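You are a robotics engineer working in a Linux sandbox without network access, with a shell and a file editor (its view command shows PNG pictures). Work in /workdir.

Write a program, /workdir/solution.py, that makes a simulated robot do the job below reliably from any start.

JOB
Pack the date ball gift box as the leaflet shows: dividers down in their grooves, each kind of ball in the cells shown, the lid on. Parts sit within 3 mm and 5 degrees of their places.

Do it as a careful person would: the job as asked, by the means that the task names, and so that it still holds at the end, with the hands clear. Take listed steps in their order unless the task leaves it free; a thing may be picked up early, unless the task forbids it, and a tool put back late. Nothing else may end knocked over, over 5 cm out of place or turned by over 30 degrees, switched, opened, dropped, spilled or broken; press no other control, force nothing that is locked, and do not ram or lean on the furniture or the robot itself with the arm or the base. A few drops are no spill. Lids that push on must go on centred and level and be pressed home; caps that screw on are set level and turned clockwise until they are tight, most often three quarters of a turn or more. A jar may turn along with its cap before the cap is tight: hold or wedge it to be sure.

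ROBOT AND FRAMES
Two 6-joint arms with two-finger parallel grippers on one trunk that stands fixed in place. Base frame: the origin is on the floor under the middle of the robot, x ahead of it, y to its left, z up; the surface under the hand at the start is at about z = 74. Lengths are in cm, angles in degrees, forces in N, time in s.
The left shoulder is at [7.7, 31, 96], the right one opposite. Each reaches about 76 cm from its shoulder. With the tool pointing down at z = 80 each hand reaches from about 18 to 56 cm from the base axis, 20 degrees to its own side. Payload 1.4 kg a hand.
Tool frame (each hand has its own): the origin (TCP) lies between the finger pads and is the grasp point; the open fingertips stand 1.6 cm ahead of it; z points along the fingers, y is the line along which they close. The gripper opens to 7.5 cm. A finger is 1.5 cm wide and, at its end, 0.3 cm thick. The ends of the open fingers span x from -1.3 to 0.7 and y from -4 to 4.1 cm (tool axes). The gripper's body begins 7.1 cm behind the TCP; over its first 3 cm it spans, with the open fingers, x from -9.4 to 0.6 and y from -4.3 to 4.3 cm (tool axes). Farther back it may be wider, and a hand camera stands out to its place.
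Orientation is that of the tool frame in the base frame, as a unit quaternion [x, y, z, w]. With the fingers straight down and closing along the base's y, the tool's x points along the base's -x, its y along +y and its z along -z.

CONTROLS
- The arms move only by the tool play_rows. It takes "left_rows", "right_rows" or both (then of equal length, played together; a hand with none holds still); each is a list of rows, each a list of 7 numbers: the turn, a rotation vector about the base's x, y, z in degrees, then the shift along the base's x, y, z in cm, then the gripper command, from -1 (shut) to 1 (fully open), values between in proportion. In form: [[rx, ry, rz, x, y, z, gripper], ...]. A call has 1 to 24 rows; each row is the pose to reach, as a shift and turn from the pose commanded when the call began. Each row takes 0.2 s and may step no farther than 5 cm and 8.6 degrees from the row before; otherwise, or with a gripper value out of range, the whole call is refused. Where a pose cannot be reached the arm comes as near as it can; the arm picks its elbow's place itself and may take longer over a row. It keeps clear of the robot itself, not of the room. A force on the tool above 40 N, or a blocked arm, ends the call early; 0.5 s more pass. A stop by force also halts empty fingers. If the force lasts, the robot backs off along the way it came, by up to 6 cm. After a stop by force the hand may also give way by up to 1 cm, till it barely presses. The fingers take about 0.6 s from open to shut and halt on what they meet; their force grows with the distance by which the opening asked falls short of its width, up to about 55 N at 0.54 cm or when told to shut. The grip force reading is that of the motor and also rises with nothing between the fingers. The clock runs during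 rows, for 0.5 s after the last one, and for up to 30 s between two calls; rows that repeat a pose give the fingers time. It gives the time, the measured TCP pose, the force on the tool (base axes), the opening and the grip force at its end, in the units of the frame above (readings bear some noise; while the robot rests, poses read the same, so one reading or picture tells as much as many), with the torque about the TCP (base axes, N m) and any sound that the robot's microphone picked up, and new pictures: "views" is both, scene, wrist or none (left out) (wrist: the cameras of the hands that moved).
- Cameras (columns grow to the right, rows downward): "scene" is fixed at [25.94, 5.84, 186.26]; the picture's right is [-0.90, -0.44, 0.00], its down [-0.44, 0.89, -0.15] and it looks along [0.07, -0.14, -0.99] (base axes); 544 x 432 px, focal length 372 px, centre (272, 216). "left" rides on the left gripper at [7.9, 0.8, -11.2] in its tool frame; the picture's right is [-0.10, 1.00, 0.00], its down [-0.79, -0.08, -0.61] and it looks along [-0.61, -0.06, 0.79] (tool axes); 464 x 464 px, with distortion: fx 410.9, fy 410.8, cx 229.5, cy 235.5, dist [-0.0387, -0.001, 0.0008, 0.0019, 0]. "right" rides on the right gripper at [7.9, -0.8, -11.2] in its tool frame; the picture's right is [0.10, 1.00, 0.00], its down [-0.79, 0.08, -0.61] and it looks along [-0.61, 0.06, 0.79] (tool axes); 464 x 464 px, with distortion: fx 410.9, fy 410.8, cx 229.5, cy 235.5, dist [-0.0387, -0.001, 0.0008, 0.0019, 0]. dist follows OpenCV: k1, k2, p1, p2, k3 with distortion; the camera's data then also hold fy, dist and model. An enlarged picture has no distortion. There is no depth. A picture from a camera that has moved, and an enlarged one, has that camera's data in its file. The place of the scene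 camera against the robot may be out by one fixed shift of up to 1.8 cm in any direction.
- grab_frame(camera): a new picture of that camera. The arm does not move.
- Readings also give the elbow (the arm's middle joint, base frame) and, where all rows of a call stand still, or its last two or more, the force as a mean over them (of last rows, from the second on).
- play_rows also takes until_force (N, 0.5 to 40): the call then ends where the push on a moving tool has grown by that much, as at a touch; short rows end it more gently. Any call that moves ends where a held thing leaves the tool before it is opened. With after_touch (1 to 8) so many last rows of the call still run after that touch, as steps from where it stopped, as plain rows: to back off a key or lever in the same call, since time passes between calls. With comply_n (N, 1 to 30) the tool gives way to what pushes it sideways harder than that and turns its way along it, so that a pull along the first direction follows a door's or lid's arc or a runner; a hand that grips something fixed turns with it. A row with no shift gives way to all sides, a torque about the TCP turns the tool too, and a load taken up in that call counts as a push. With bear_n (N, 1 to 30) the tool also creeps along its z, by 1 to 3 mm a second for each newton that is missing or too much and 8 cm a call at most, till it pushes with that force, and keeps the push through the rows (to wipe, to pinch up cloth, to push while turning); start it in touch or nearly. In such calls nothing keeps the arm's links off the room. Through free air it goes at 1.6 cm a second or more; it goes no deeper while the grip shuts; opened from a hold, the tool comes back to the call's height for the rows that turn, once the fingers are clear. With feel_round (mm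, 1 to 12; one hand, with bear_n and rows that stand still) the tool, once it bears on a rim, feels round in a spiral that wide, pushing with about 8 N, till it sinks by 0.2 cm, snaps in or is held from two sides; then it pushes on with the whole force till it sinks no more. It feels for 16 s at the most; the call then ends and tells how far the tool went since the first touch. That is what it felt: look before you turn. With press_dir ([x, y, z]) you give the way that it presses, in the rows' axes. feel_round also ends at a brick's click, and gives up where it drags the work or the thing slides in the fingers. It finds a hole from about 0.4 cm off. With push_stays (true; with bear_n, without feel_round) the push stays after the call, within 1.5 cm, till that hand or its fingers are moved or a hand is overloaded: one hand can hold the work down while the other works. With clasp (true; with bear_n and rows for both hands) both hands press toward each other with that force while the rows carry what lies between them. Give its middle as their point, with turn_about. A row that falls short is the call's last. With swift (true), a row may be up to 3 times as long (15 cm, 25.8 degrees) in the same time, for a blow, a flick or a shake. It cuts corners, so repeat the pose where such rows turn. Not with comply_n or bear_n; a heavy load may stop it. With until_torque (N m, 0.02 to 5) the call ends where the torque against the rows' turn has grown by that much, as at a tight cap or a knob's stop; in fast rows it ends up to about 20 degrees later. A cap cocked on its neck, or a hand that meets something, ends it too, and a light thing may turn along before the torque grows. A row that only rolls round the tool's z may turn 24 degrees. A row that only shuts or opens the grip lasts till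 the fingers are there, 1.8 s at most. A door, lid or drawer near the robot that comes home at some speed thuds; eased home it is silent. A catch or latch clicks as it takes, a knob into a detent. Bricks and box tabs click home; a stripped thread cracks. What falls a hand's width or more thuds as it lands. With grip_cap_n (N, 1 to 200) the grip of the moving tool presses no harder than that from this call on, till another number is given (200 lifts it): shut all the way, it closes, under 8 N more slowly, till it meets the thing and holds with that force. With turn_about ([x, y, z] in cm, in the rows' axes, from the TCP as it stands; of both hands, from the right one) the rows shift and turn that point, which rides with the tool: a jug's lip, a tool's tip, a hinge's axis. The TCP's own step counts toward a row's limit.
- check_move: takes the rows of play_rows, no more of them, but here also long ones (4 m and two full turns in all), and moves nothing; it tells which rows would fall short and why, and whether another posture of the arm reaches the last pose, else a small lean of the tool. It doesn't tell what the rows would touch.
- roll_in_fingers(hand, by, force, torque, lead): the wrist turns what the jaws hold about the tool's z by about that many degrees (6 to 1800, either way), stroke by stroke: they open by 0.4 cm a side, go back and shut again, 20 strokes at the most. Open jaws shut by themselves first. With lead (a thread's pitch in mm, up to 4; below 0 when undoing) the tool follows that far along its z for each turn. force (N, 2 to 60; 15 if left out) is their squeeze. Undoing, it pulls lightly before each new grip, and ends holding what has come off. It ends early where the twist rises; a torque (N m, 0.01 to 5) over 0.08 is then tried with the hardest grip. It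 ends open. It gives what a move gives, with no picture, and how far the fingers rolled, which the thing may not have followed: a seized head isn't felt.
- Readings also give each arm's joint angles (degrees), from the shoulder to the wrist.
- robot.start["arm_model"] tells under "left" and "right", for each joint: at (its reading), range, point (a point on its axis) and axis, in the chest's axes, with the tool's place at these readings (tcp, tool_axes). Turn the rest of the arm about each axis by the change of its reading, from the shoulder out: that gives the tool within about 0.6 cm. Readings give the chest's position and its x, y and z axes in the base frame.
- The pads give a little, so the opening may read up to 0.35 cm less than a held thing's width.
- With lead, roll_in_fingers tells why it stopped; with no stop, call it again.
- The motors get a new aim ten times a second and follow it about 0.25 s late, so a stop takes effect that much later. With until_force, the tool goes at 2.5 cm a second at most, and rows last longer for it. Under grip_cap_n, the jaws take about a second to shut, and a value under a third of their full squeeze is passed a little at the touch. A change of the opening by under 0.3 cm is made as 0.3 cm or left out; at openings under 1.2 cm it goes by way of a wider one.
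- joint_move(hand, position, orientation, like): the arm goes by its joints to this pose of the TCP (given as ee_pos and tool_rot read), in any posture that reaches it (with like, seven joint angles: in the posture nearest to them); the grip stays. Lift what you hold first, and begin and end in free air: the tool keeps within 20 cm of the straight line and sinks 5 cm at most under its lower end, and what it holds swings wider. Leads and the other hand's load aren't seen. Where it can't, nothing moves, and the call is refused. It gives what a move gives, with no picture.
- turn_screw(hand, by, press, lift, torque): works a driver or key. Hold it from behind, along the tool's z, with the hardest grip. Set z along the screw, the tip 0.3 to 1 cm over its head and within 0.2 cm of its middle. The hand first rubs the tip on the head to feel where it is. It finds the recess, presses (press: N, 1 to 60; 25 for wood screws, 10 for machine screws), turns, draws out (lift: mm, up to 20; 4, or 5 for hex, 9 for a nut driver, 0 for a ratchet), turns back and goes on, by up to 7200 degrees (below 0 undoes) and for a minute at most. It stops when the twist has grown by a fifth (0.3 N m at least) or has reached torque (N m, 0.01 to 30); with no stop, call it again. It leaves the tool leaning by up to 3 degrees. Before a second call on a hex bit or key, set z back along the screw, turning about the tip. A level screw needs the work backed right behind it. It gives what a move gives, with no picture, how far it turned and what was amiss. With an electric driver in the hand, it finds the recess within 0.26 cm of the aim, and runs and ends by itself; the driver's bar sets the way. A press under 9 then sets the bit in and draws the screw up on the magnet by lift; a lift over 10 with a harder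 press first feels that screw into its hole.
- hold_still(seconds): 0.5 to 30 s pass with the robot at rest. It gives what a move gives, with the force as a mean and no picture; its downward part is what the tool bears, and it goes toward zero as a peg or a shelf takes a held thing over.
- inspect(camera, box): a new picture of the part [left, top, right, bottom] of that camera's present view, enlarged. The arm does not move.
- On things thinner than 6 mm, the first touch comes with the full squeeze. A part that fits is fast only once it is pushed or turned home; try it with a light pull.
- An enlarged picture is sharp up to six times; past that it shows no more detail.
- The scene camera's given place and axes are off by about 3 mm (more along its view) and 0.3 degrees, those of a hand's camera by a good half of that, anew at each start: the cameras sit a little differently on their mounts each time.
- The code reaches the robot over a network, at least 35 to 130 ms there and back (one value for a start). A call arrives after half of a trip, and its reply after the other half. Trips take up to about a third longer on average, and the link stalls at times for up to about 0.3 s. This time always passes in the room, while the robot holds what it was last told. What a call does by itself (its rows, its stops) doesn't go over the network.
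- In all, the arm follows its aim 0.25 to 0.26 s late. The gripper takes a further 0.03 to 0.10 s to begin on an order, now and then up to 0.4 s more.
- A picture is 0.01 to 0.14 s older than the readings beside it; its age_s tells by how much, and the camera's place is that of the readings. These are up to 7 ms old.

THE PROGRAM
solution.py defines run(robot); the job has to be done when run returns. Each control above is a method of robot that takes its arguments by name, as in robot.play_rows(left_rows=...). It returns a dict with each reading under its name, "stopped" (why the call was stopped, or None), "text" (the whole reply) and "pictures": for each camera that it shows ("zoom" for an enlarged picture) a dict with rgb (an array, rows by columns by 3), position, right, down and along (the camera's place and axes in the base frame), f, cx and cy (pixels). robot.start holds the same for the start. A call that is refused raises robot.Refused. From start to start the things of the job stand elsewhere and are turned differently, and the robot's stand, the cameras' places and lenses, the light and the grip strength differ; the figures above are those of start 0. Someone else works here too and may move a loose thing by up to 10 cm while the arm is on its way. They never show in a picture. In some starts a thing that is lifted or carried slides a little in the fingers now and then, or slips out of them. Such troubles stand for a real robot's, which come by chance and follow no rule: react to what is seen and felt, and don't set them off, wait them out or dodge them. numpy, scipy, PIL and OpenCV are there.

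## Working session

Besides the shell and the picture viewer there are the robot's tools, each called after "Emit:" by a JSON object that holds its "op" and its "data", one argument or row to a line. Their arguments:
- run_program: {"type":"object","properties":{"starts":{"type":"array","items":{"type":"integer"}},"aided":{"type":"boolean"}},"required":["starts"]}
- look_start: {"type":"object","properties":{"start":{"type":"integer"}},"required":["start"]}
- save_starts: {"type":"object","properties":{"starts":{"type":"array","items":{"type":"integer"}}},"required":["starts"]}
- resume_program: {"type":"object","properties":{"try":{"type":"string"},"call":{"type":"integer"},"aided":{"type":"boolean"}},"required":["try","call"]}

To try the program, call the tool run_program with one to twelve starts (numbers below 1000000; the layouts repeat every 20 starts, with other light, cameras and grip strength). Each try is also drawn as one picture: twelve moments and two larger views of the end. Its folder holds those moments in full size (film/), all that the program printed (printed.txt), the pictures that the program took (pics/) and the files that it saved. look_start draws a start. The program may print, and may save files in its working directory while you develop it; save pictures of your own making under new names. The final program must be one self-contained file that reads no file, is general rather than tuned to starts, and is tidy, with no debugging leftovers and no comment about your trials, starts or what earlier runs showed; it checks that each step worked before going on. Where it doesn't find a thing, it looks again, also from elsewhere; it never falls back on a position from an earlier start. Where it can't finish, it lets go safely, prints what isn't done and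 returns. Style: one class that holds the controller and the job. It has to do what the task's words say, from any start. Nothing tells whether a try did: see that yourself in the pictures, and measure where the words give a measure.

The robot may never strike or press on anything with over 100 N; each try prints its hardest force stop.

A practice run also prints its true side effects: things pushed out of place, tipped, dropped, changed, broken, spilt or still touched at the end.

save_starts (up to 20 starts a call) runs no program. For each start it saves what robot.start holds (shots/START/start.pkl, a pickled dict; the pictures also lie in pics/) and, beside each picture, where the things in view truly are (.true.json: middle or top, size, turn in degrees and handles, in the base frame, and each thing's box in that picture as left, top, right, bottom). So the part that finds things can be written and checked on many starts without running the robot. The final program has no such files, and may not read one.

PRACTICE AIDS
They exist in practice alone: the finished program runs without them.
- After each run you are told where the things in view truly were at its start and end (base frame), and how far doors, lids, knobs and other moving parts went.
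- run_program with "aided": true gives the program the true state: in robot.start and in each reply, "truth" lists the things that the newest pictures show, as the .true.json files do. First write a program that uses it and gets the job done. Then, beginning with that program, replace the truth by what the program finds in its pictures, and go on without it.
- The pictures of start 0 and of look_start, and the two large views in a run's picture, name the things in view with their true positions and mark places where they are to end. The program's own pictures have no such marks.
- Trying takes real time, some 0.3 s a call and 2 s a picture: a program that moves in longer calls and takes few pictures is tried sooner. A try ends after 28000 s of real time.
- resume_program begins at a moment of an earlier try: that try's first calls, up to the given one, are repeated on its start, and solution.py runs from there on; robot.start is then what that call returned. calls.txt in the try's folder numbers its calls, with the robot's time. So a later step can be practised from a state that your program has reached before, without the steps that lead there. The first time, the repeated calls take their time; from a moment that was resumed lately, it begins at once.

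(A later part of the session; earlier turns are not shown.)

```bash
cd /workdir && cat src/f_job.py
```

```text
    # ------------------------------------------------------------ setting a part into or onto the box

    def offset(self, part, place):
        """How far the key points of a part are from where this place on the box has them, in the place's axes."""
        return apply(inv(self.box.local @ place) @ pose_of(part), part.shape.ends) - part.shape.ends

    def watch(self, arm, part, coarse=False):
        """Both cameras look at the box and at the part that the hand holds over it."""
        has_edges, ends = len(part.shape.points) > 0, apply(pose_of(part), part.shape.ends)
        views = [self.snap(arm), self.zoom(self.other(arm), ends, 3.5 if has_edges else 9)]
        reaches = (1.6, 1.0, 0.5, 0.25, 0.15) if coarse else (0.6, 0.3, 0.15)
        if has_edges:
            return self.settle(views, self.with_load(self.box) + [part], reaches, 0.4) and part.share > 0.4
        if not self.settle(views, self.with_load(self.box), reaches, 0.45):
            return False
        if part.kind is not None:
            reach = (0.8, 0.8, 0.15) if part.parent is self.box else 0.8 if coarse else 0.4
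            centre, match = trace(views, ends[0], reach)
            part.share = match.sum()
            if match[0] > 0.15 or part.parent is self.box:
                part.local[:3, 3] = apply(inv(pose_of(part.parent)), centre)
        return True

    def station(self, arm, over, target, bearings):
        """Bring the other hand to where it sees a point of the box from the side, clear of the arm's pose over it."""
        watcher, stands = self.other(arm), ((35, 36), (42, 38), (35, 42), (42, 46), (50, 42))
        angles = [(yaw_of(self.box.local) + a, rise, far) for a in bearings for rise, far in stands]
        others = [raised(self.box.local @ over, height) for height in (-1, 7)]
        goal = self.outlook(watcher, apply(self.box.local, target), angles, others)
        if norm(gap(watcher.hand.local, goal)[3:]) > 1.5:
            self.travel(watcher, goal, "watch")

    def bring(self, arm, part, entry, target, bearings):
        """Carry a part over its entry, till both cameras have it and the box in sight."""
        watcher = self.other(arm)
        for attempt in range(4):
            over, order = entry @ inv(part.local), np.roll(bearings, -attempt)
            if attempt:
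                self.park(arm)
                self.find(watcher, self.box)
                watcher.biases.pop("watch", None)
            if watcher.site == "watch":
                self.station(arm, over, target, order)
            elif watcher.site != "park":
                self.park(watcher)
            before = self.box.local
            self.travel(arm, raised(before @ over, 7 if part is self.lid else 2.5), "box", (before @ over)[2, 3] + 4)
            if watcher.site != "watch":
                self.station(arm, over, target, order)
            if not self.holds(arm):
                return False
            if self.recognise(watcher, self.box) and norm(gap(before, self.box.local)[3:]) < 1.5:
                if part is self.lid:
                    self.move(arm, raised(self.box.local @ over, 2.5))
                if self.watch(arm, part, True):
                    return True
        return False

    def holds(self, arm):
        return arm.hand.width > arm.least_width

    def landing(self, arm, part, entry):
        """The shoulder turn that lowers a held part to the height of entry, and its offsets from entry there."""
        before, hand = self.offset(part, entry), arm.hand.local
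        arm.hand.local = moved(hand, forward(arm, arm.q)[1][:, SHOULDER])
        rate = self.offset(part, entry) - before
        arm.hand.local = hand
        angle = -before[:, 2].mean() / rate[:, 2].mean()
        return angle, before + angle * rate

    def line_up(self, arm, part, entry, tolerance):
        """Nudge a part till the shoulder alone would lower it into its entry. The last word is the cameras'."""
        seen = True
        for patience in range(24):
            error = np.abs(self.landing(arm, part, entry)[1]).max(0) / tolerance / (1 + 0.07 * patience)
            if not (0.4 < self.offset(part, entry)[:, 2].mean() < 1.2 and error.max() < 1):
                swing_down = forward(arm, arm.q)[1][:, SHOULDER]
                goal = moved(self.box.local @ entry @ inv(part.local), swing_down * 0.75 / swing_down[5])
                seen = False
                if not self.nudge(arm, goal, apply(part.local, part.shape.ends), 0.5 if error[2] < 1 else 2):
                    break
            elif seen:
                return True
            elif not (seen := self.watch(arm, part)):
                break
        return False

    def enter(self, arm, part, entry, tolerance):
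        """Line a part up just over its entry and lower it, again and again till all its ends are past the rim."""
        for _ in range(8):
            if not self.line_up(arm, part, entry, tolerance):
                return False
            per_cm, height = -1 / forward(arm, arm.q)[1][5, SHOULDER], np.inf
            while self.over_rim(part) < height - 0.1:
                height = self.over_rim(part)
                self.sink(arm, (height + 0.4) * per_cm)
                if not self.watch(arm, part):
                    return False
                if self.over_rim(part) < -0.15:
                    return True
            rise = np.eye(6)[SHOULDER] * (0.75 - self.offset(part, entry)[:, 2].mean()) * per_cm
            self.drive(arm, [arm.q - rise * k / 3 for k in (1, 2, 3)], True)
            if not self.watch(arm, part):
                return False
        return False

    def over_rim(self, part):
        """How far the highest end of a part is above the rim."""
        return apply(pose_of(part), part.shape.ends)[:, 2].max() - self.box.local[2, 3] - RIM

    def press(self, arm, part, place):
        """Level a part and push it down, harder only where it sticks, till it is home. Then take the push off."""
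        start = read_pose(arm, levelled(pose_of(part)) @ inv(part.local))
        force, way = 2, self.offset(part, place)[:, 2].mean()
        while force < 35:
            sunk = start[2, 3] - arm.read[2, 3]
            if not self.bear(arm, raised(start, -sunk - 0.4), force, pose_of(part)[:3, 3]):
                break
            if start[2, 3] - arm.read[2, 3] < sunk + 0.2:
                force += 3
            if start[2, 3] - arm.read[2, 3] > way - 0.3:
                if not self.watch(arm, part) or self.offset(part, place)[:, 2].max() < 0.12:
                    break
        self.bear(arm, arm.read, 0, pose_of(part)[:3, 3])

    def back_off(self, arm, height=4.5):
        self.move(arm, raised(arm.hand.local, height))

    def clasp(self, arm, force, least, most):
        """Shut the fingers. If they meet nothing of a width between these, open them again and back off."""
        opening, arm.pickup, arm.least_width = arm.opening, arm.hand.local, 0.85 * least
        self.grip(arm, 0, grip_cap_n=force)
        if least < arm.hand.width < most:
            return True
        self.grip(arm, opening)
        self.back_off(arm)
        return False

    def let_go(self, arm, part, room, parent, slack=None):
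        """Open the fingers and rise. Fingers that have wedged in a cell are eased first, or they would lift the box."""
        self.grip(arm, arm.hand.width + room)
        if arm.hand.width < arm.opening - 0.15:
            self.grip(arm, arm.hand.width - 0.25)
        attach(part, parent, slack)
        arm.pickup = None
        self.back_off(arm)

    def pinch(self, arm, part, grasp):
        """Take the lid by its knob, or a divider by its faces, which turn it into line with the pads."""
        arm.opening, parts = (4.4, [part]) if part is self.lid else (2.4, self.with_load(part.parent))
        for step, height in enumerate((3.5, 0, 0, 0)):
            goal = raised((pose_of(part) if part is self.lid else levelled(pose_of(part), 0.4)) @ grasp, height)
            if step < 2:
                arrived = self.move(arm, goal)
            elif (np.abs(apply(inv(goal), arm.hand.local[:3, 3])) > (0.4, 0.12, 0.25)).any():
                arrived = self.nudge(arm, goal, np.zeros((1, 3)), free=False)
            else:
                break
            if not (arrived and self.settle([self.snap(arm)], parts, least=0.35) and part.share > 0.35):
                self.back_off(arm)
                return False
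        if not self.clasp(arm, FULL_GRIP, *((1.5, 3) if part is self.lid else (0.1, 1))):
            return False
        if part is self.lid:
            attach(part, arm.hand, KNOB_SLACK)
        else:
            part.local = part.local @ frame(roll=-np.degrees(np.arcsin(pose_of(part)[2, 1])))
            attach(part, arm.hand, PINCHED_SLACK)
            held = inv(part.local)
            part.local = inv(tool_frame(held[:3, 3] * [1, 0, 1], 0, np.degrees(np.arctan2(held[0, 2], -held[2, 2]))))
        return True

    def fetch(self, arm, part, grasp, entry, target, bearings, tolerance):
        """Take a divider or the lid and set it into its entry. One that slips away is sought and taken again."""
        origin = part.parent, part.local, part.slack
        for _ in range(8):
            if part.parent is not arm.hand:
                self.find(arm, part.parent or part)
                if not self.pinch(arm, part, grasp):
                    continue
                self.back_off(arm)
            if self.bring(arm, part, entry, target, bearings) and self.enter(arm, part, entry, tolerance):
                return
            if not self.holds(arm):
                if part is self.lid:
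                    midway = (pose_of(part)[:2, 3] + origin[1][:2, 3]) / 2
                    origin = None, frame((*midway, TABLE_Z + 1.5)), FALLEN_SLACK
                (part.parent, part.local, part.slack), arm.pickup = origin, None
        raise RuntimeError(f"the {part.name} could not be {'set in' if part.parent is arm.hand else 'taken'}")

    def seat(self, arm, part, grasp, place):
        """Press a part home, let go and look whether it is down. If not, take it and press again."""
        for attempt in range(4):
            if attempt and not self.pinch(arm, part, grasp):
                continue
            self.press(arm, part, place)
            self.let_go(arm, part, 1.1, self.box, GROOVED_SLACK)
            part.local[:2, 3] = place[:2, 3]
            views = [self.snap(one) for one in self.arms]
            seen = self.settle(views, self.with_load(self.box), (0.6, 0.3, 0.15), 0.45)
            if seen and part.share > 0.4 and self.offset(part, place)[:, 2].max() < 0.2:
                part.local, part.slack = place, SEATED_SLACK
                return
        raise RuntimeError(f"the {part.name} is not down in its place")

    def set_divider(self, k):
        arm, divider = self.right, self.dividers[k]
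        place = frame((0, PITCH * (k - 3), FLOOR)) if k else frame((0, 0, FLOOR), 90)
        pitch = -np.degrees(CARD_HEAD_START / np.ptp(divider.shape.ends))
        entry = raised(place, CARD_HEIGHT) @ frame(yaw=-pitch * slant(arm, self.box.local @ place)[1], pitch=pitch)
        target, bearings = ((0, place[1, 3], 3.8), (-70, -55, -40)) if k else ((0, 4, 3.8), (-25, -40, -10, -55))
        grasps = [tip_frame((-PITCH / 2, 0, CARD_HEIGHT - 1.15), 0, tilt) for tilt in range(0, 36, 5)]
        costs = [self.strain(arm, [raised(self.box.local @ place @ grasp, h) for h in (2, 5)]) for grasp in grasps]
        grasp = grasps[np.argmin(costs + 2.5 * np.arange(len(costs)))]
        self.fetch(arm, divider, grasp, entry, target, bearings, (0.08, 0.07, 0.15))
        self.seat(arm, divider, grasp, place)

    def close_lid(self):
        lid, knob, options = self.lid, np.array([0, 0, LID_HEIGHT + KNOB_HEIGHT - 0.55]), []
        for arm, tilt in product(self.arms, range(0, 36, 7)):
            heading = bearing(self.box.local[:3, 3] - arm.base) - yaw_of(self.box.local)
            grasp = holding(knob, KNOB_IN_HAND, heading, tilt)
            costs = [self.strain(arm, [raised(T @ grasp, h) for h in (0, 5)], bend)
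                     for T, bend in ((lid.local, 55), (raised(self.box.local, RIM), 95))]
            options.append((sum(costs) + 0.5 * tilt, arm, grasp))
        _, arm, grasp = min(options, key=lambda option: option[0])
        pitch, roll = np.degrees(LID_HEAD_START / np.ptp(lid.shape.ends[:, :2], axis=0))
        entry = frame((0, 0, RIM + LID_HEAD_START / 2), 0, pitch, arm.side * roll)
        target, bearings = (0, -3 * arm.side, RIM), arm.side * np.array([45, 60, 30, 75])
        self.park(self.other(arm))
        self.fetch(arm, lid, grasp, entry, target, bearings, (0.1, 0.1, 0.2))
        self.seat(arm, lid, grasp, frame((0, 0, FLOOR)))
```

```bash
cd /workdir && cat src/a_geometry.py src/d_setup.py
```

```text
"""Pack the date ball gift box: dividers, balls by the leaflet's key, lid.

Each part is a model made of blocks, fitted to the edges in the pictures. The fit also tells where
the hands truly are, so every close move is steered by what the cameras see. While one hand sets a
divider or the lid, the other hand's camera watches from the side. Lengths are in cm, angles in degrees.
"""
from collections import Counter
from contextlib import suppress
from functools import partial
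from itertools import product
from types import SimpleNamespace as Bag

import cv2
import numpy as np
from scipy.spatial.transform import Rotation as Rot

TABLE_Z = 74.0
PITCH, FLOOR, RIM = 4.6, 0.8, 3.0                # the box: cell size, height of its floor and its rim
CARD_HEIGHT, LONG_HALF, SHORT_HALF = 2.2, 14.0, 4.8
RACK_TOP, RACK_PITCH = 1.2, 3.09
LID_HEIGHT, KNOB_HEIGHT, LID_REST = 4.0, 2.2, 0.9
BALL_RADIUS, BALL_Z = 1.66, TABLE_Z + 1.85       # a ball lies on the table or on the thin tray
CELLS = np.array([(x, y, FLOOR + 1.6) for x in (PITCH / 2, -PITCH / 2) for y in PITCH * np.arange(2.5, -3, -1)])
FULL_OPENING, FINGER_TIP, LEAST_BEND = 7.5, 1.6, 24
PLATE_X, PLATE_Z = 19.0, 84.3                    # the front edge of the robot's mounting plate
BODY_CORNERS = (17.3, 99, -11.7), (17.3, 10, -6)  # of that plate and of the trunk, in the chest's axes
SHOULDER_RADIUS, BODY_GAP, ARM_GAP = 6.5, 1.7, 6.0
TIP_OUTLINE = np.array([(0.72, 0.42, 0), (0.61, 0.23, 1.5), (0.53, 0, 1.5), (-0.8, 0.04, 1.6)])
PLAIN, WOOD, RED, BLANK = range(4)               # what a block is made of; BLANK only hides things
STEP_NEEDED = np.array([0.13, 0.10, 0.10])       # least step of redness, warmth, brightness at an edge
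WINDOW_LOSS = 0.7                                # fewer edges show through the lid's tinted window
KINDS = ["coconut", "plain date", "sesame", "pistachio"]
PRINTED_TONES = np.array([(0.1, 0.12, -0.3), (0.32, 0.35, -1.3),   # of each kind on the leaflet, against its paper
                          (0.2, 0.37, -0.6), (0.08, 0.39, -0.9)])
BALL_GRIP, FULL_GRIP, BALL_TILTS = 1.5, 200, np.arange(-14, 36, 7)
BALL_OPENING, CAGE_OPENING = 4.8, 2.9            # round a loose ball; round the top of one that lies in its cell
BALL_IN_HAND, KNOB_IN_HAND = np.array([-0.15, 0, 0.85]), np.array([-0.3, 0, 0.7])
SURVEY_SPOTS = [(-4, 33), (8, 33), (-10, 33), (0, 45), (0, 20),    # where to look for balls, counted from the box
                (-12, 12), (-12, -8), (10, 12), (10, -8), (0, -22)]
CARD_HEAD_START, LID_HEAD_START = 0.45, 0.25     # by so much one end goes in before the other
JOINTS = [0, 1, 3, 4, 5, 6]
SHOULDER, ELBOW = 1, 2                           # the shoulder raises and lowers the hand most exactly
JOINT_DRAG = np.array([0.22, 0.8, 0.48, 0.5, 0.55, 0.36])       # first guess of each joint's dead band
JOINT_SCATTER = np.array([0.07, 0.06, 0.13, 0.15, 0.13, 0.11])  # how exactly each joint can be set
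JOINT_RUN_UP = np.array([0.3, 0.3, 0.4, 0.7, 0.6, 0.5])         # the shortest move that ends so exactly
JOINT_STIFFNESS = np.array([80, 80, 80, 10, 10, 10])            # N m per radian
HAND_SPHERES = np.array([(0, 0, -0.5, 3.5), (-2.5, 0, -4, 4.5), (-1.5, 0, -8.5, 5), (-7, 0, -8.5, 5),
                         (-4.4, 0, -14, 5), (7.9, 0, -11.2, 3)])
OPEN_FINGERS = np.linspace([(x, y, 1.6) for x in (-1, 0.8) for y in (-2.7, 2.7)],
                           [(x, y, -5.2) for x in (-5.4, 1.5) for y in (-4.5, 4.5)], 8).reshape(-1, 3)
UP = np.array([0.0, 0.0, 1.0])

# How far a fit may move a body: turns about, then shifts along, its own axes.
HAND_SLACK = (2.0, 2.0, 2.0, 0.6, 0.6, 0.6)
RESTING_SLACK = (0.01, 0.01, 0.7, 0.3, 0.3, 0.005)
FALLEN_SLACK = (3.0, 8.0, 1.0, 0.5, 0.5, 1.0)
RACKED_SLACK = (10.0, 0.1, 0.6, 0.2, 0.06, 0.01)
SEATED_SLACK = (1.0, 0.1, 0.3, 0.07, 0.04, 0.02)
PINCHED_SLACK = (0.5, 3.0, 0.5, 0.4, 0.15, 0.4)
KNOB_SLACK = (1.5, 1.5, 2.0, 0.3, 0.3, 0.3)
GROOVED_SLACK = (1.0, 2.0, 0.3, 0.07, 0.06, 0.5)


# ---------------------------------------------------------------- geometry

def frame(pos=(0, 0, 0), yaw=0.0, pitch=0.0, roll=0.0):
    T = np.eye(4)
    T[:3, :3] = Rot.from_euler("ZYX", [yaw, pitch, roll], degrees=True).as_matrix()
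    T[:3, 3] = pos
    return T


def tool_frame(pos, yaw=0.0, tilt=0.0):
    """Fingers down, leaning forward by tilt in the direction yaw, with the camera behind them."""
    return frame(pos, yaw, 180 - tilt)


def turn(rotvec):
    return cv2.Rodrigues(np.radians(np.asarray(rotvec, float)))[0]


def inv(T):
    return np.linalg.inv(T)


def apply(T, points):
    return np.asarray(points, float) @ T[:3, :3].T + T[:3, 3]


def gap(A, B):
    """Turn and shift that take pose A to pose B, in the outer axes."""
    return np.r_[Rot.from_matrix(B[:3, :3] @ A[:3, :3].T).as_rotvec(degrees=True), B[:3, 3] - A[:3, 3]]


def moved(T, step):
    M = np.eye(4)
    M[:3, :3] = turn(step[:3]) @ T[:3, :3]
    M[:3, 3] = T[:3, 3] + step[3:]
    return M


def raised(T, height):
    return frame(height * UP) @ T


def levelled(T, pivot=0.0):
    """The same pose turned upright about a point at this height in it."""
    return raised(frame(apply(T, pivot * UP), yaw_of(T)), -pivot)


def yaw_of(T):
    return np.degrees(np.arctan2(T[1, 0], T[0, 0]))


def bearing(vector):
    return np.degrees(np.arctan2(vector[1], vector[0]))


def wrap(angle, period=360):
    return (angle + period / 2) % period - period / 2


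def norm(v):
    return np.linalg.norm(v, axis=-1)


def unit(v):
    return v / np.maximum(norm(v), 1e-9)[..., None]


def forward(arm, q):
    """Tool pose, Jacobian (per degree) and joint places of an arm at these joint angles."""
    R, p = arm.chest[:3, :3], arm.chest[:3, 3]
    axes, places = [], []
    for axis, point, angle in zip(arm.axes, arm.points, q - arm.zero):
        axes.append(R @ axis)
        places.append(R @ point + p)
        R = R @ turn(axis * angle)
        p = places[-1] - R @ point
    T = np.eye(4)
    T[:3, :3], T[:3, 3] = R @ arm.tool[:3, :3], R @ arm.tool[:3, 3] + p
    axes, places = np.array(axes), np.array(places)
    return T, np.vstack([axes.T, np.radians(1) * np.cross(axes, T[:3, 3] - places).T]), places


def inverse(arm, goal, q, margin=2.0):
    """Joint angles for a pose, and by how much it is missed. The place counts for more than the turn."""
    weight = np.array([1, 1, 1, 5, 5, 5])
    low, high = arm.limits[:, 0] + margin, arm.limits[:, 1] - margin
    q = np.clip(q, low, high)
    for _ in range(40):
        T, J, _ = forward(arm, q)
        miss, J = gap(T, goal) * weight, J * weight[:, None]
        step = np.linalg.solve(J.T @ J + 1e-3 * np.eye(6), J.T @ miss)
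        J = J * ~(((q <= low) & (step < 0)) | ((q >= high) & (step > 0)))
        step = np.linalg.solve(J.T @ J + 1e-3 * np.eye(6), J.T @ miss)
        q = np.clip(q + step * min(1, 20 / max(np.abs(step).max(), 1e-9)), low, high)
        if np.abs(step).max() < 1e-3:
            break
    return q, norm(miss)


def arm_spheres(arm, q):
    """Centres and radii of spheres that cover an arm from its elbow on."""
    T, _, places = forward(arm, q)
    links = np.vstack([np.linspace(places[2], places[3], 5), places[4]])
    return np.vstack([apply(T, HAND_SPHERES[:, :3]), links]), np.r_[HAND_SPHERES[:, 3], [5] * 6]


def arms_gap(arm, q, other, other_q):
    (a, a_radii), (b, b_radii) = arm_spheres(arm, q), arm_spheres(other, other_q)
    return (norm(a[:, None] - b) - a_radii[:, None] - b_radii).min()


def body_gap(arm, T):
    """The room that a hand at this pose has from the robot's mounting plate, trunk and shoulder."""
    centres = apply(T, HAND_SPHERES[:, :3])
    x, y, z = apply(inv(arm.chest), centres).T
    gaps = [norm(np.maximum(np.c_[x, np.abs(y), z] - corner, 0)) for corner in BODY_CORNERS]
    gaps.append(norm((centres - arm.base)[:, :2]) - SHOULDER_RADIUS)
    return (np.array(gaps) - HAND_SPHERES[:, 3]).min() - BODY_GAP


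def overhang(arm, T, point):
    """By how much the sight from a hand at this pose to a point passes under the edge of the mounting plate."""
    eye = (T @ arm.hand.mount)[:3, 3]
    return max(0, PLATE_Z - np.interp(PLATE_X, (eye[0], point[0]), (eye[2], point[2])))


def tip_frame(pos, yaw=0.0, tilt=0.0):
    """The tool's pose when the fingertips are at pos."""
    return tool_frame(pos, yaw, tilt) @ frame((0, 0, -FINGER_TIP))


def holding(point, in_hand, yaw, tilt):
    """The tool's pose when this point of the hand is at that point."""
    return tool_frame(point, yaw, tilt) @ frame(-in_hand)


def lowest_tip(tilt):
    """The point of the fingertips' edge that is lowest at this tilt, in the tool frame."""
    return np.array([np.clip(tilt / 20 - 0.15, -0.8, 0.5), 0, FINGER_TIP])


def paced(start, poses):
    """The same poses, with more put between those that lie too far apart for a row."""
    rows = []
    for T in poses:
        step = gap(start, T)
        n = int(max(norm(step[:3]) / 8.2, norm(step[3:]) / 4.6)) + 1
        rows += [moved(start, step * k / n) for k in range(1, n + 1)]
        start = T
    return rows


def rest_angles(arm, goal):
    """Joint angles from which a pose is best sought: the elbow up, the arm swung toward it."""
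    side, radial = np.sign(arm.axes[0][2]), bearing(goal[:3, 3] - arm.base)
    return np.array([side * radial, 35, 75, 60, 90, side * wrap(radial - bearing(goal[:3, 1]) + 90)])


def swing(arm, T):
    return np.kron(np.eye(2), frame(yaw=bearing(T[:3, 3] - arm.base))[:3, :3])


def slant(arm, T):
    """How far a thing at this pose moves along its own x and y for each cm that the shoulder raises it."""
    r = (T[:3, 3] - arm.base) @ T[:3, :3]
    return r[:2] * -r[2] / norm(r[:2]) ** 2


def true_pose(arm, read):
    """Where the hand is when its motors read this pose. The error swings round with the arm."""
    return moved(read, swing(arm, read) @ arm.bias)


def read_pose(arm, true):
    read = true
    for _ in range(3):
        read = moved(true, -swing(arm, read) @ arm.bias)
    return read


def viewpoint(arm, target, heading, elevation, distance):
    """The pose of a hand whose camera has the target in the upper part of its picture, clear of the fingers."""
    sight = arm.hand.mount[:3, :3] @ unit(np.array([0, -0.3, 1]))
    T = tool_frame((0, 0, 0), heading, 90 - elevation - np.degrees(np.arctan2(-sight[0], sight[2])))
    T[:3, 3] = target - T[:3, :3] @ (arm.hand.mount[:3, 3] + distance * sight)
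    return T

# ---------------------------------------------------------------- the robot

def sense(arm, reply):
    """Take in an arm's readings. The place of the tool is given more finely than the joint angles."""
    q = np.array(reply[arm.name + "_joint angles"])[JOINTS]
    T, J, _ = forward(arm, q)
    arm.q = q + np.linalg.pinv(J[3:]) @ (reply[arm.name + "_ee_pos"] - T[:3, 3])
    arm.read = forward(arm, arm.q)[0]
    arm.hand.local, arm.hand.width = true_pose(arm, arm.read), reply[arm.name + "_grip_width"]


def make_arm(start, name):
    model, picture = start["arm_model"][name], start["pictures"][name]
    chest, tool = frame(start["chest position"]), frame(model["tcp"])
    chest[:3, :3] = np.array(start["chest axes"]).T
    tool[:3, :3] = Rot.from_matrix(np.array(model["tool_axes"]).T).as_matrix()
    axes, points, zero, limits = (np.array(model[key], float)[JOINTS] for key in ("axis", "point", "at", "range"))
    limits[ELBOW, 0] = LEAST_BEND
    arm = Bag(name=name, side=1 if name == "left" else -1, chest=chest, tool=tool, axes=unit(axes), points=points,
              zero=zero, limits=limits, base=apply(chest, points[0]), hand=body(name, None, None, slack=HAND_SLACK),
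              opening=FULL_OPENING, pickup=None, least_width=0, adrift=False, sag=np.zeros(6), drag=JOINT_DRAG,
              site="start", bias=np.zeros(6), biases={})
    sense(arm, start)
    arm.mount = arm.hand.mount = inv(arm.read) @ camera_frame(picture)
    arm.command, arm.lens = arm.read, make_view(picture, arm.hand)
    return arm
```

```bash
cd /workdir && cat src/b_models.py src/cc_balls.py && cat an59.py && cat build.py
```

```text
# ---------------------------------------------------------------- models of the parts

def block(x, y, z, stuff, bevel=0.0):
    return [min(x), min(y), min(z), max(x), max(y), max(z), stuff, bevel]


def make_shape(blocks, ends=(), step=0.8):
    """A model made of blocks, with points strung along its edges. The ends are the points by which it is lined up."""
    blocks = np.array(blocks, float)
    rows = []
    for b, a in product(blocks, range(3)):
        length = b[3 + a] - b[a]
        if b[6] == BLANK or length < 0.22:
            continue
        n = max(1, round(length / (step if length > 3 else step / 2)))
        for signs, k in product(product((-1, 1), repeat=2), range(n)):
            outward = np.insert(signs, a, 0)
            point = (b[:3] + b[3:6] + outward * (b[3:6] - b[:3])) / 2
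            point[a] = b[a] + length * (k + 0.5) / n
            rows.append([*point, *np.eye(3)[a], *outward, length / n, b[6], b[7]])
    rows = np.array(rows).reshape(-1, 12)
    points, axes, outward = rows[:, :3], rows[:, 3:6], rows[:, 6:9]
    across, filled = np.cross(axes, outward), 0
    for probe in (outward, -outward, across, -across):
        p = (points + 0.01 * probe)[:, None]
        within = ((p > blocks[:, :3]) & (p < blocks[:, 3:6])).all(2)
        filled = filled + (within & (blocks[:, 6] == rows[:, 10:11])).any(1)
    rows = rows[filled % 2 == 1]
    return Bag(blocks=blocks, points=rows[:, :3], axes=rows[:, 3:6], outward=rows[:, 6:9], span=rows[:, 9],
               stuff=rows[:, 10], bevel=rows[:, 11], ends=np.array(list(ends), float))


def between(half, cuts, width):
    """The stretches that remain of -half..half when slots of this width are cut at these places."""
    ends = [-half] + [c + s * width / 2 for c in cuts for s in (-1, 1)] + [half]
    return list(zip(ends[::2], ends[1::2]))


def box_shape():
    blocks = [block((-5.8, 5.8), (-15, 15), (0, FLOOR), WOOD, 0.1)]
    for s in (-1, 1):
        blocks += [block((s * 4.9, s * 5.3), (-14.5, 14.5), (FLOOR, RIM), WOOD, 0.05),
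                   block((-4.9, 4.9), (s * 14.1, s * 14.5), (FLOOR, RIM), WOOD, 0.05)]
        for z, width in (((FLOOR, RIM - 0.2), 0.42), ((RIM - 0.2, RIM), 0.62)):
            blocks += [block((s * 4.6, s * 4.9), y, z, WOOD) for y in between(14.1, PITCH * np.arange(-2, 3), width)]
            blocks += [block(x, (s * 13.8, s * 14.1), z, WOOD) for x in between(4.6, [0], width)]
    return make_shape(blocks)


def divider_shape(long):
    """Along x, standing on z = 0. The long one has five slots from above, a short one has one from below."""
    half, cuts = (LONG_HALF, PITCH * np.arange(-2, 3)) if long else (SHORT_HALF, [0])
    layers = [((0, 1.07), [], 0), ((1.07, 2.0), cuts, 0.42), ((2.0, CARD_HEIGHT), cuts, 0.62)]
    blocks = [block(x, (-0.145, 0.145), z if long else CARD_HEIGHT - np.array(z), RED)
              for z, slots, width in layers for x in between(half, slots, width)]
    return make_shape(blocks, [(-half, 0, 0), (half, 0, 0)], 0.6)


def rack_shape():
    middle = -2.5 * RACK_PITCH
    blocks = [block((-14.85, 14.85), (middle - 9.38, middle + 9.38), (0, RACK_TOP), WOOD, 0.3)]
    for s, y in product((-1, 1), between(9.25, RACK_PITCH * np.arange(-2.5, 3), 0.6)):
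        blocks.append(block((s * 2.2, s * 3.4), middle + np.array(y), (RACK_TOP, RACK_TOP + 0.7), WOOD))
    return make_shape(blocks)


def lid_shape():
    top = LID_HEIGHT
    blocks = [block((-5.73, 5.73), (-0.8, 0.8), (top, top + 0.03), WOOD),
              block((-1.3, 1.3), (-1.3, 1.3), (top, top + KNOB_HEIGHT), BLANK)]
    for s in (-1, 1):
        blocks += [block((s * 5.4, s * 5.7), (-14.9, 14.9), (0, top), RED),
                   block((-5.4, 5.4), (s * 14.6, s * 14.9), (0, top), RED),
                   block((s * 4.2, s * 5.4), (-14.6, 14.6), (top - 0.3, top), RED),
                   block((-4.2, 4.2), (s * 13.4, s * 14.6), (top - 0.3, top), RED),
                   block((s * 5.7, s * 5.73), (-0.8, 0.8), (0, top), WOOD)]
    return make_shape(blocks, product((-5.4, 5.4), (-14.6, 14.6), [0]))


def ball_shape():
    return make_shape([block((-r, r), (-r, r), (-h, h), BLANK) for r, h in ((1.7, 0.6), (1.2, 1.6))], [(0, 0, 0)])


def gripper_hulls(width, own):
    """Corners of convex pieces that cover a gripper, in its tool frame."""
    sections = [(1.9, -1.0, 0.8, 0.5), (-1.6, -3.0, 1.1, 1.15), (-5.2, -5.4, 1.5, 2.8), (-7.1, -9.4, 1.6, 3.1)]
    hulls = [[(x, s * (width / 2 + y), z) for z, *xs, thick in pair for x in xs for y in (-0.2, thick)]
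             for s in (-1, 1) for pair in zip(sections, sections[1:])]
    hulls.append(list(product((-9.4, -0.5 if own else 1.6), (-5.2, 5.2), (-6.6, -10.2))))
    return hulls if own else hulls + [list(product((-8, -1), (-3.5, 3.5), (-10, -22))),
                                      list(product((-1, 10), (-3, 3), (-9, -14)))]


def body(name, shape, local, parent=None, slack=None, kind=None):
    """Something with a pose, which may ride on another body."""
    return Bag(name=name, shape=shape, local=local, parent=parent, slack=slack, kind=kind, seen=False)


def pose_of(thing):
    return thing.local if thing.parent is None else pose_of(thing.parent) @ thing.local


def rides_on(thing, other):
    return thing is other or (thing.parent is not None and rides_on(thing.parent, other))


def attach(thing, parent, slack):
    pose = pose_of(thing)
    thing.parent, thing.slack = parent, slack
    thing.local = pose if parent is None else inv(pose_of(parent)) @ pose


# ---------------------------------------------------------------- balls and the leaflet's key

def edge_field(view, faint):
    """The doubled direction of the change of colour at each pixel: of length near 1 where it is more than faint."""
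    colour = cv2.GaussianBlur(np.log(view.rgb + 20), (0, 0), 0.9)
    dx, dy = (cv2.Sobel(colour, cv2.CV_32F, *order, scale=1 / 8) for order in ((1, 0), (0, 1)))
    xx, xy, yy = (dx * dx).sum(2), (dx * dy).sum(2), (dy * dy).sum(2)
    return np.dstack([xx - yy, 2 * xy]) / (xx + yy + faint * np.sqrt(xx + yy) + 1e-6)[..., None]


def rings(view, centres, radii, count):
    """Pixels along spokes round these centres, which spokes are in sight, and their directions."""
    sight = unit(centres - view.pose[:3, 3])
    u, angles = unit(np.cross(sight, view.pose[:3, 0])), np.linspace(0, 2 * np.pi, count, endpoint=False)[:, None]
    spokes = np.cos(angles) * u[..., None, :] + np.sin(angles) * np.cross(sight, u)[..., None, :]
    pixels = project(view, centres[..., None, None, :] + np.array(radii)[:, None] * spokes[..., None, :])[0]
    return pixels, (inside(view, pixels, 2) & (sample(view.blind, pixels) == 0)).all(-1), spokes


def roundness(field, pixels):
    """How well the picture's edges run round the rings, from -1 to 1 for each of their pixels."""
    tangent = unit(np.roll(pixels, 1, -3) - np.roll(pixels, -1, -3))
    (x, y), (cos, sin) = np.moveaxis(tangent, -1, 0), np.moveaxis(sample(field, pixels), -1, 0)
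    return (y * y - x * x) * cos - 2 * x * y * sin


def outline(view, centre):
    """Fit a circle to the ball near this centre. Its size in the picture tells how far off it is."""
    eye, offsets, field = view.pose[:3, 3], np.linspace(-0.5, 0.5, 51), edge_field(view, 0.05)
    grid = np.array(list(product(np.linspace(-1, 1, 11), np.linspace(-1, 1, 11), np.linspace(-0.4, 0.4, 5))))
    for reach in (0.3, 0.1, 0.04):
        pixels, clear, spokes = rings(view, centre, BALL_RADIUS + offsets, 72)
        if clear.mean() < 0.35:
            return None
        match, axes = np.maximum(roundness(field, pixels)[clear], 0) ** 2, spokes[[0, 18]]
        at = np.interp(reach * (grid[:, :2] @ axes @ spokes[clear].T + grid[:, 2:]), offsets, np.arange(51))
        scores = np.interp(at + 51 * np.arange(len(match)), np.arange(match.size), match.ravel()).sum(1)
        best = reach * grid[scores.argmax()]
        centre = eye + (centre + best[:2] @ axes - eye) * BALL_RADIUS / (BALL_RADIUS + best[2])
    pixels, clear, _ = rings(view, centre, BALL_RADIUS + np.linspace(-0.1, 0.1, 5), 72)
    if (roundness(edge_field(view, 0.004), pixels)[clear].max(1) > 0.72).sum() < 0.7 * max(clear.sum(), 32):
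        return None
    return centre


def trace(views, centre, reach):
    """The place, within reach of this centre, where a ball suits the edges of all views best; and how well in each."""
    grid = np.array(list(product(np.linspace(-1, 1, 11), repeat=3)))
    fields = [cv2.GaussianBlur(edge_field(view, 0.05), (0, 0), 0.03 * view.f[0] / norm(centre - view.pose[:3, 3]))
              for view in views]
    for share in (1, 0.3):
        centres = centre + share * grid * reach
        match = [roundness(field, rings(view, centres, [BALL_RADIUS], 60)[0]) for view, field in zip(views, fields)]
        match = (np.maximum(match, 0) ** 2).mean((2, 3))
        best = match.sum(0).argmax()
        centre = centres[best]
    return centre, match[:, best]


def fingertip_shift(views):
    """How far the fingertips are, in these views of one hand, from where its camera's given place has them."""
    sides = zip(TIP_OUTLINE, TIP_OUTLINE[1:], (14, 6, 14))
    edge = np.vstack([np.linspace(a, b, n, endpoint=False) for a, b, n in sides])
    hand, field = views[-1].eye, np.mean([edge_field(view, 0.03) for view in views], 0)
    tips, shift = np.array([(edge + (0, hand.width / 2, 0)) * (1, side, 1) for side in (-1, 1)]), np.zeros(3)
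    for reach in (0.9, 0.3, 0.1):
        shifts = shift + reach * np.array(list(product(np.linspace(-1, 1, 13), repeat=3)))
        pixels = project(views[-1], apply(hand.local, tips + shifts[:, None, None]))[0]
        match = roundness(cv2.GaussianBlur(field, (0, 0), 2.5 * reach), pixels[..., None, :])[..., 1:-1, 0]
        shift = shifts[((np.maximum(match, 0) ** 2).mean((1, 2)) - 0.1 * norm(shifts) ** 2).argmax()]
    return shift


def kind_of(view, centre):
    """Which kind a ball is. The light's cast shows on the grey around it, and shifts redness half as far as warmth."""
    colour = sample(view.rgb, rings(view, centre, BALL_RADIUS * np.linspace(0.1, 1.6, 16), 72)[0])
    redness, warmth, _ = tones(colour[:, :7].mean((0, 1)))
    hue, grey = redness - warmth / 2, np.percentile(tones(colour[:, -4:])[..., 1], 25)
    return KINDS.index("pistachio" if hue < -0.075 else "coconut" if warmth - grey / 2 < 0.14 else
                       "sesame" if hue < -0.005 else "plain date")


def pinpoint(guess, spread, sightings):
    """A ball's centre from a guess and from (camera, centre) pairs. These tell the direction better than the range."""
    weight = np.diag(1 / np.array(spread) ** 2)
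    moment = weight @ guess
    for eye, centre in sightings:
        along = np.outer(*[unit(centre - eye)] * 2)
        more = (np.eye(3) - along) / (0.005 * norm(centre - eye)) ** 2 + along / (0.025 * norm(centre - eye)) ** 2
        weight, moment = weight + more, moment + more @ centre
    return np.linalg.solve(weight, moment)


def spot_balls(view, near=None, span=0.0):
    """The centres of the balls that lie about in a view, all or those within a span of a point."""
    middle = at_height(view, view.centre * [1, 0.5], BALL_Z)[0] if near is None else near
    size = view.f[0] / norm(middle - view.pose[:3, 3])
    grid = np.arange(0, len(view.rgb), max(2.0, 0.2 * size))
    centres = at_height(view, np.array(list(product(grid, grid))), middle[2])
    centres = centres[norm(centres - view.pose[:3, 3]) < 70]
    if near is not None:
        centres = centres[norm(centres - near) < span]
    pixels, clear, _ = rings(view, centres, [BALL_RADIUS], 24)
    match = roundness(cv2.GaussianBlur(edge_field(view, 0.01), (0, 0), 0.08 * size), pixels)[..., 0]
    score = (match * clear).sum(1) / np.maximum(clear.sum(1), 16)
    balls = []
    while len(score) and score.max() > (0.4 if near is None else 0.25):
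        balls.append(outline(view, centres[score.argmax()]))
        score[norm(centres - centres[score.argmax()]) < 2.8] = 0
    return [centre for centre in balls if centre is not None]


def spot_rims(view):
    """Points along the long straight edges in a view, such as the tray's rim, and a little beyond their ends."""
    found = cv2.createLineSegmentDetector().detect(view.rgb.mean(2).astype(np.uint8))[0].reshape(-1, 2, 2)
    start, end = (at_height(view, found[:, k], TABLE_Z + 1.2) for k in (0, 1))
    long, beyond = (norm(end - start) > 3.5) & (sample(view.blind, found.mean(1)) == 0), 2 * unit(end - start)
    return np.linspace((start - beyond)[long], (end + beyond)[long], 60).reshape(-1, 3)


def read_key(view):
    """The kind of ball that the leaflet's picture from above shows in each cell, or None."""
    ink = (tones(cv2.GaussianBlur(view.rgb, (0, 0), 1))[..., 1] > 0.24).astype(np.uint8)
    ink = cv2.morphologyEx(ink, cv2.MORPH_CLOSE, np.ones((3, 3), np.uint8))
    plan = np.float32([(5.8, 15), (-5.8, 15), (5.8, -15), (-5.8, -15)])
    disc = np.array([p for p in product(np.linspace(-1, 1, 7), repeat=2) if norm(np.array(p)) <= 1])
    least, key = 0.055, None
    for contour in cv2.findContours(ink, cv2.RETR_LIST, cv2.CHAIN_APPROX_SIMPLE)[0]:
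        corners = cv2.approxPolyDP(cv2.convexHull(contour), 0.03 * cv2.arcLength(contour, True), True)[:, 0]
        if len(corners) != 4 or cv2.contourArea(contour) < 1200 or not inside(view, corners, 3).all():
            continue
        sight = rays(view, corners)
        sides = np.argsort(-bearing(sight.T)).reshape(2, 2)
        order = [k for side in sides for k in side[np.argsort(-sight[side, 2])]]
        warp = cv2.getPerspectiveTransform(plan, np.float32(corners[order]))
        cells, paper = (tones(np.median(sample(view.rgb, cv2.perspectiveTransform(np.float32(points), warp)), 1))
                        for points in (CELLS[:, None, :2] + disc, [plan * (1.5, 0.8)]))
        for gain in np.linspace(0.8, 1.25, 10):
            unlike = norm((gain * (cells - paper)[:, None] - PRINTED_TONES) * (1.6, 1, 0.2))
            if unlike.min(1).max() < least:
                least, key = unlike.min(1).max(), unlike.argmin(1).tolist()
    return key
import sys,glob,re,numpy as np
np.set_printoptions(precision=3,suppress=True,linewidth=150)
rows=[]
for r in sys.argv[1:]:
  for d in sorted(glob.glob(f'/workdir/runs/{int(r):03d}_start*')):
    n={'left':0,'right':0}
    for l in open(d+'/dev.txt'):
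        if l.startswith('review '):
            w=l.split(); v=[np.array(x.split(),float) for x in re.findall(r'\[([^\]]*)\]',l)]; n[w[1]]+=1
            rows.append((w[1],int(w[2]),int(w[3]),v[0][0],v[1],v[2],v[3][:2] if len(v)>3 else None,d[-3:]))
            if np.hypot(*v[1])>0.25 or v[0][0]<0.25: print(d[-3:],l.strip())
    print(d[-3:],n)
for a in ('left','right'):
    R=[r for r in rows if r[0]==a]; T=[r for r in R if r[6] is not None]
    e=np.array([r[4]-r[5] for r in R]); print(a,len(R),'vs before',e.mean(0),e.std(0))
    e=np.array([r[4]-r[6] for r in T]); print(a,len(T),'vs truth',e.mean(0),e.std(0))
    e=np.array([r[5]-r[6] for r in T]); print(a,'before vs truth',e.mean(0),e.std(0))
    for k in range(4): print(k,np.percentile([r[3] for r in R if r[2]==k],[0,5,50]))
"""python3 build.py [final] [resume=path] [script=code]"""
import sys,glob
src=''.join(open(f).read() for f in sorted(glob.glob('/workdir/src/*.py')))
o=dict(a.split('=',1) if '=' in a else (a,True) for a in sys.argv[1:])
if 'final' not in o:
    src+=f"\nRESUME={o.get('resume')!r}\nSCRIPT={o.get('script')!r}\nCHECKS=['set_divider','place_ball','close_lid','relay','review']\n"+open('/workdir/devtail.py').read()
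    if 'quiet' in o: src+="\nVERBOSE=False\n"
open('/workdir/solution.py','w').write(src)
compile(src,'solution.py','exec'); print(len(src.split('\n')),'lines')
```

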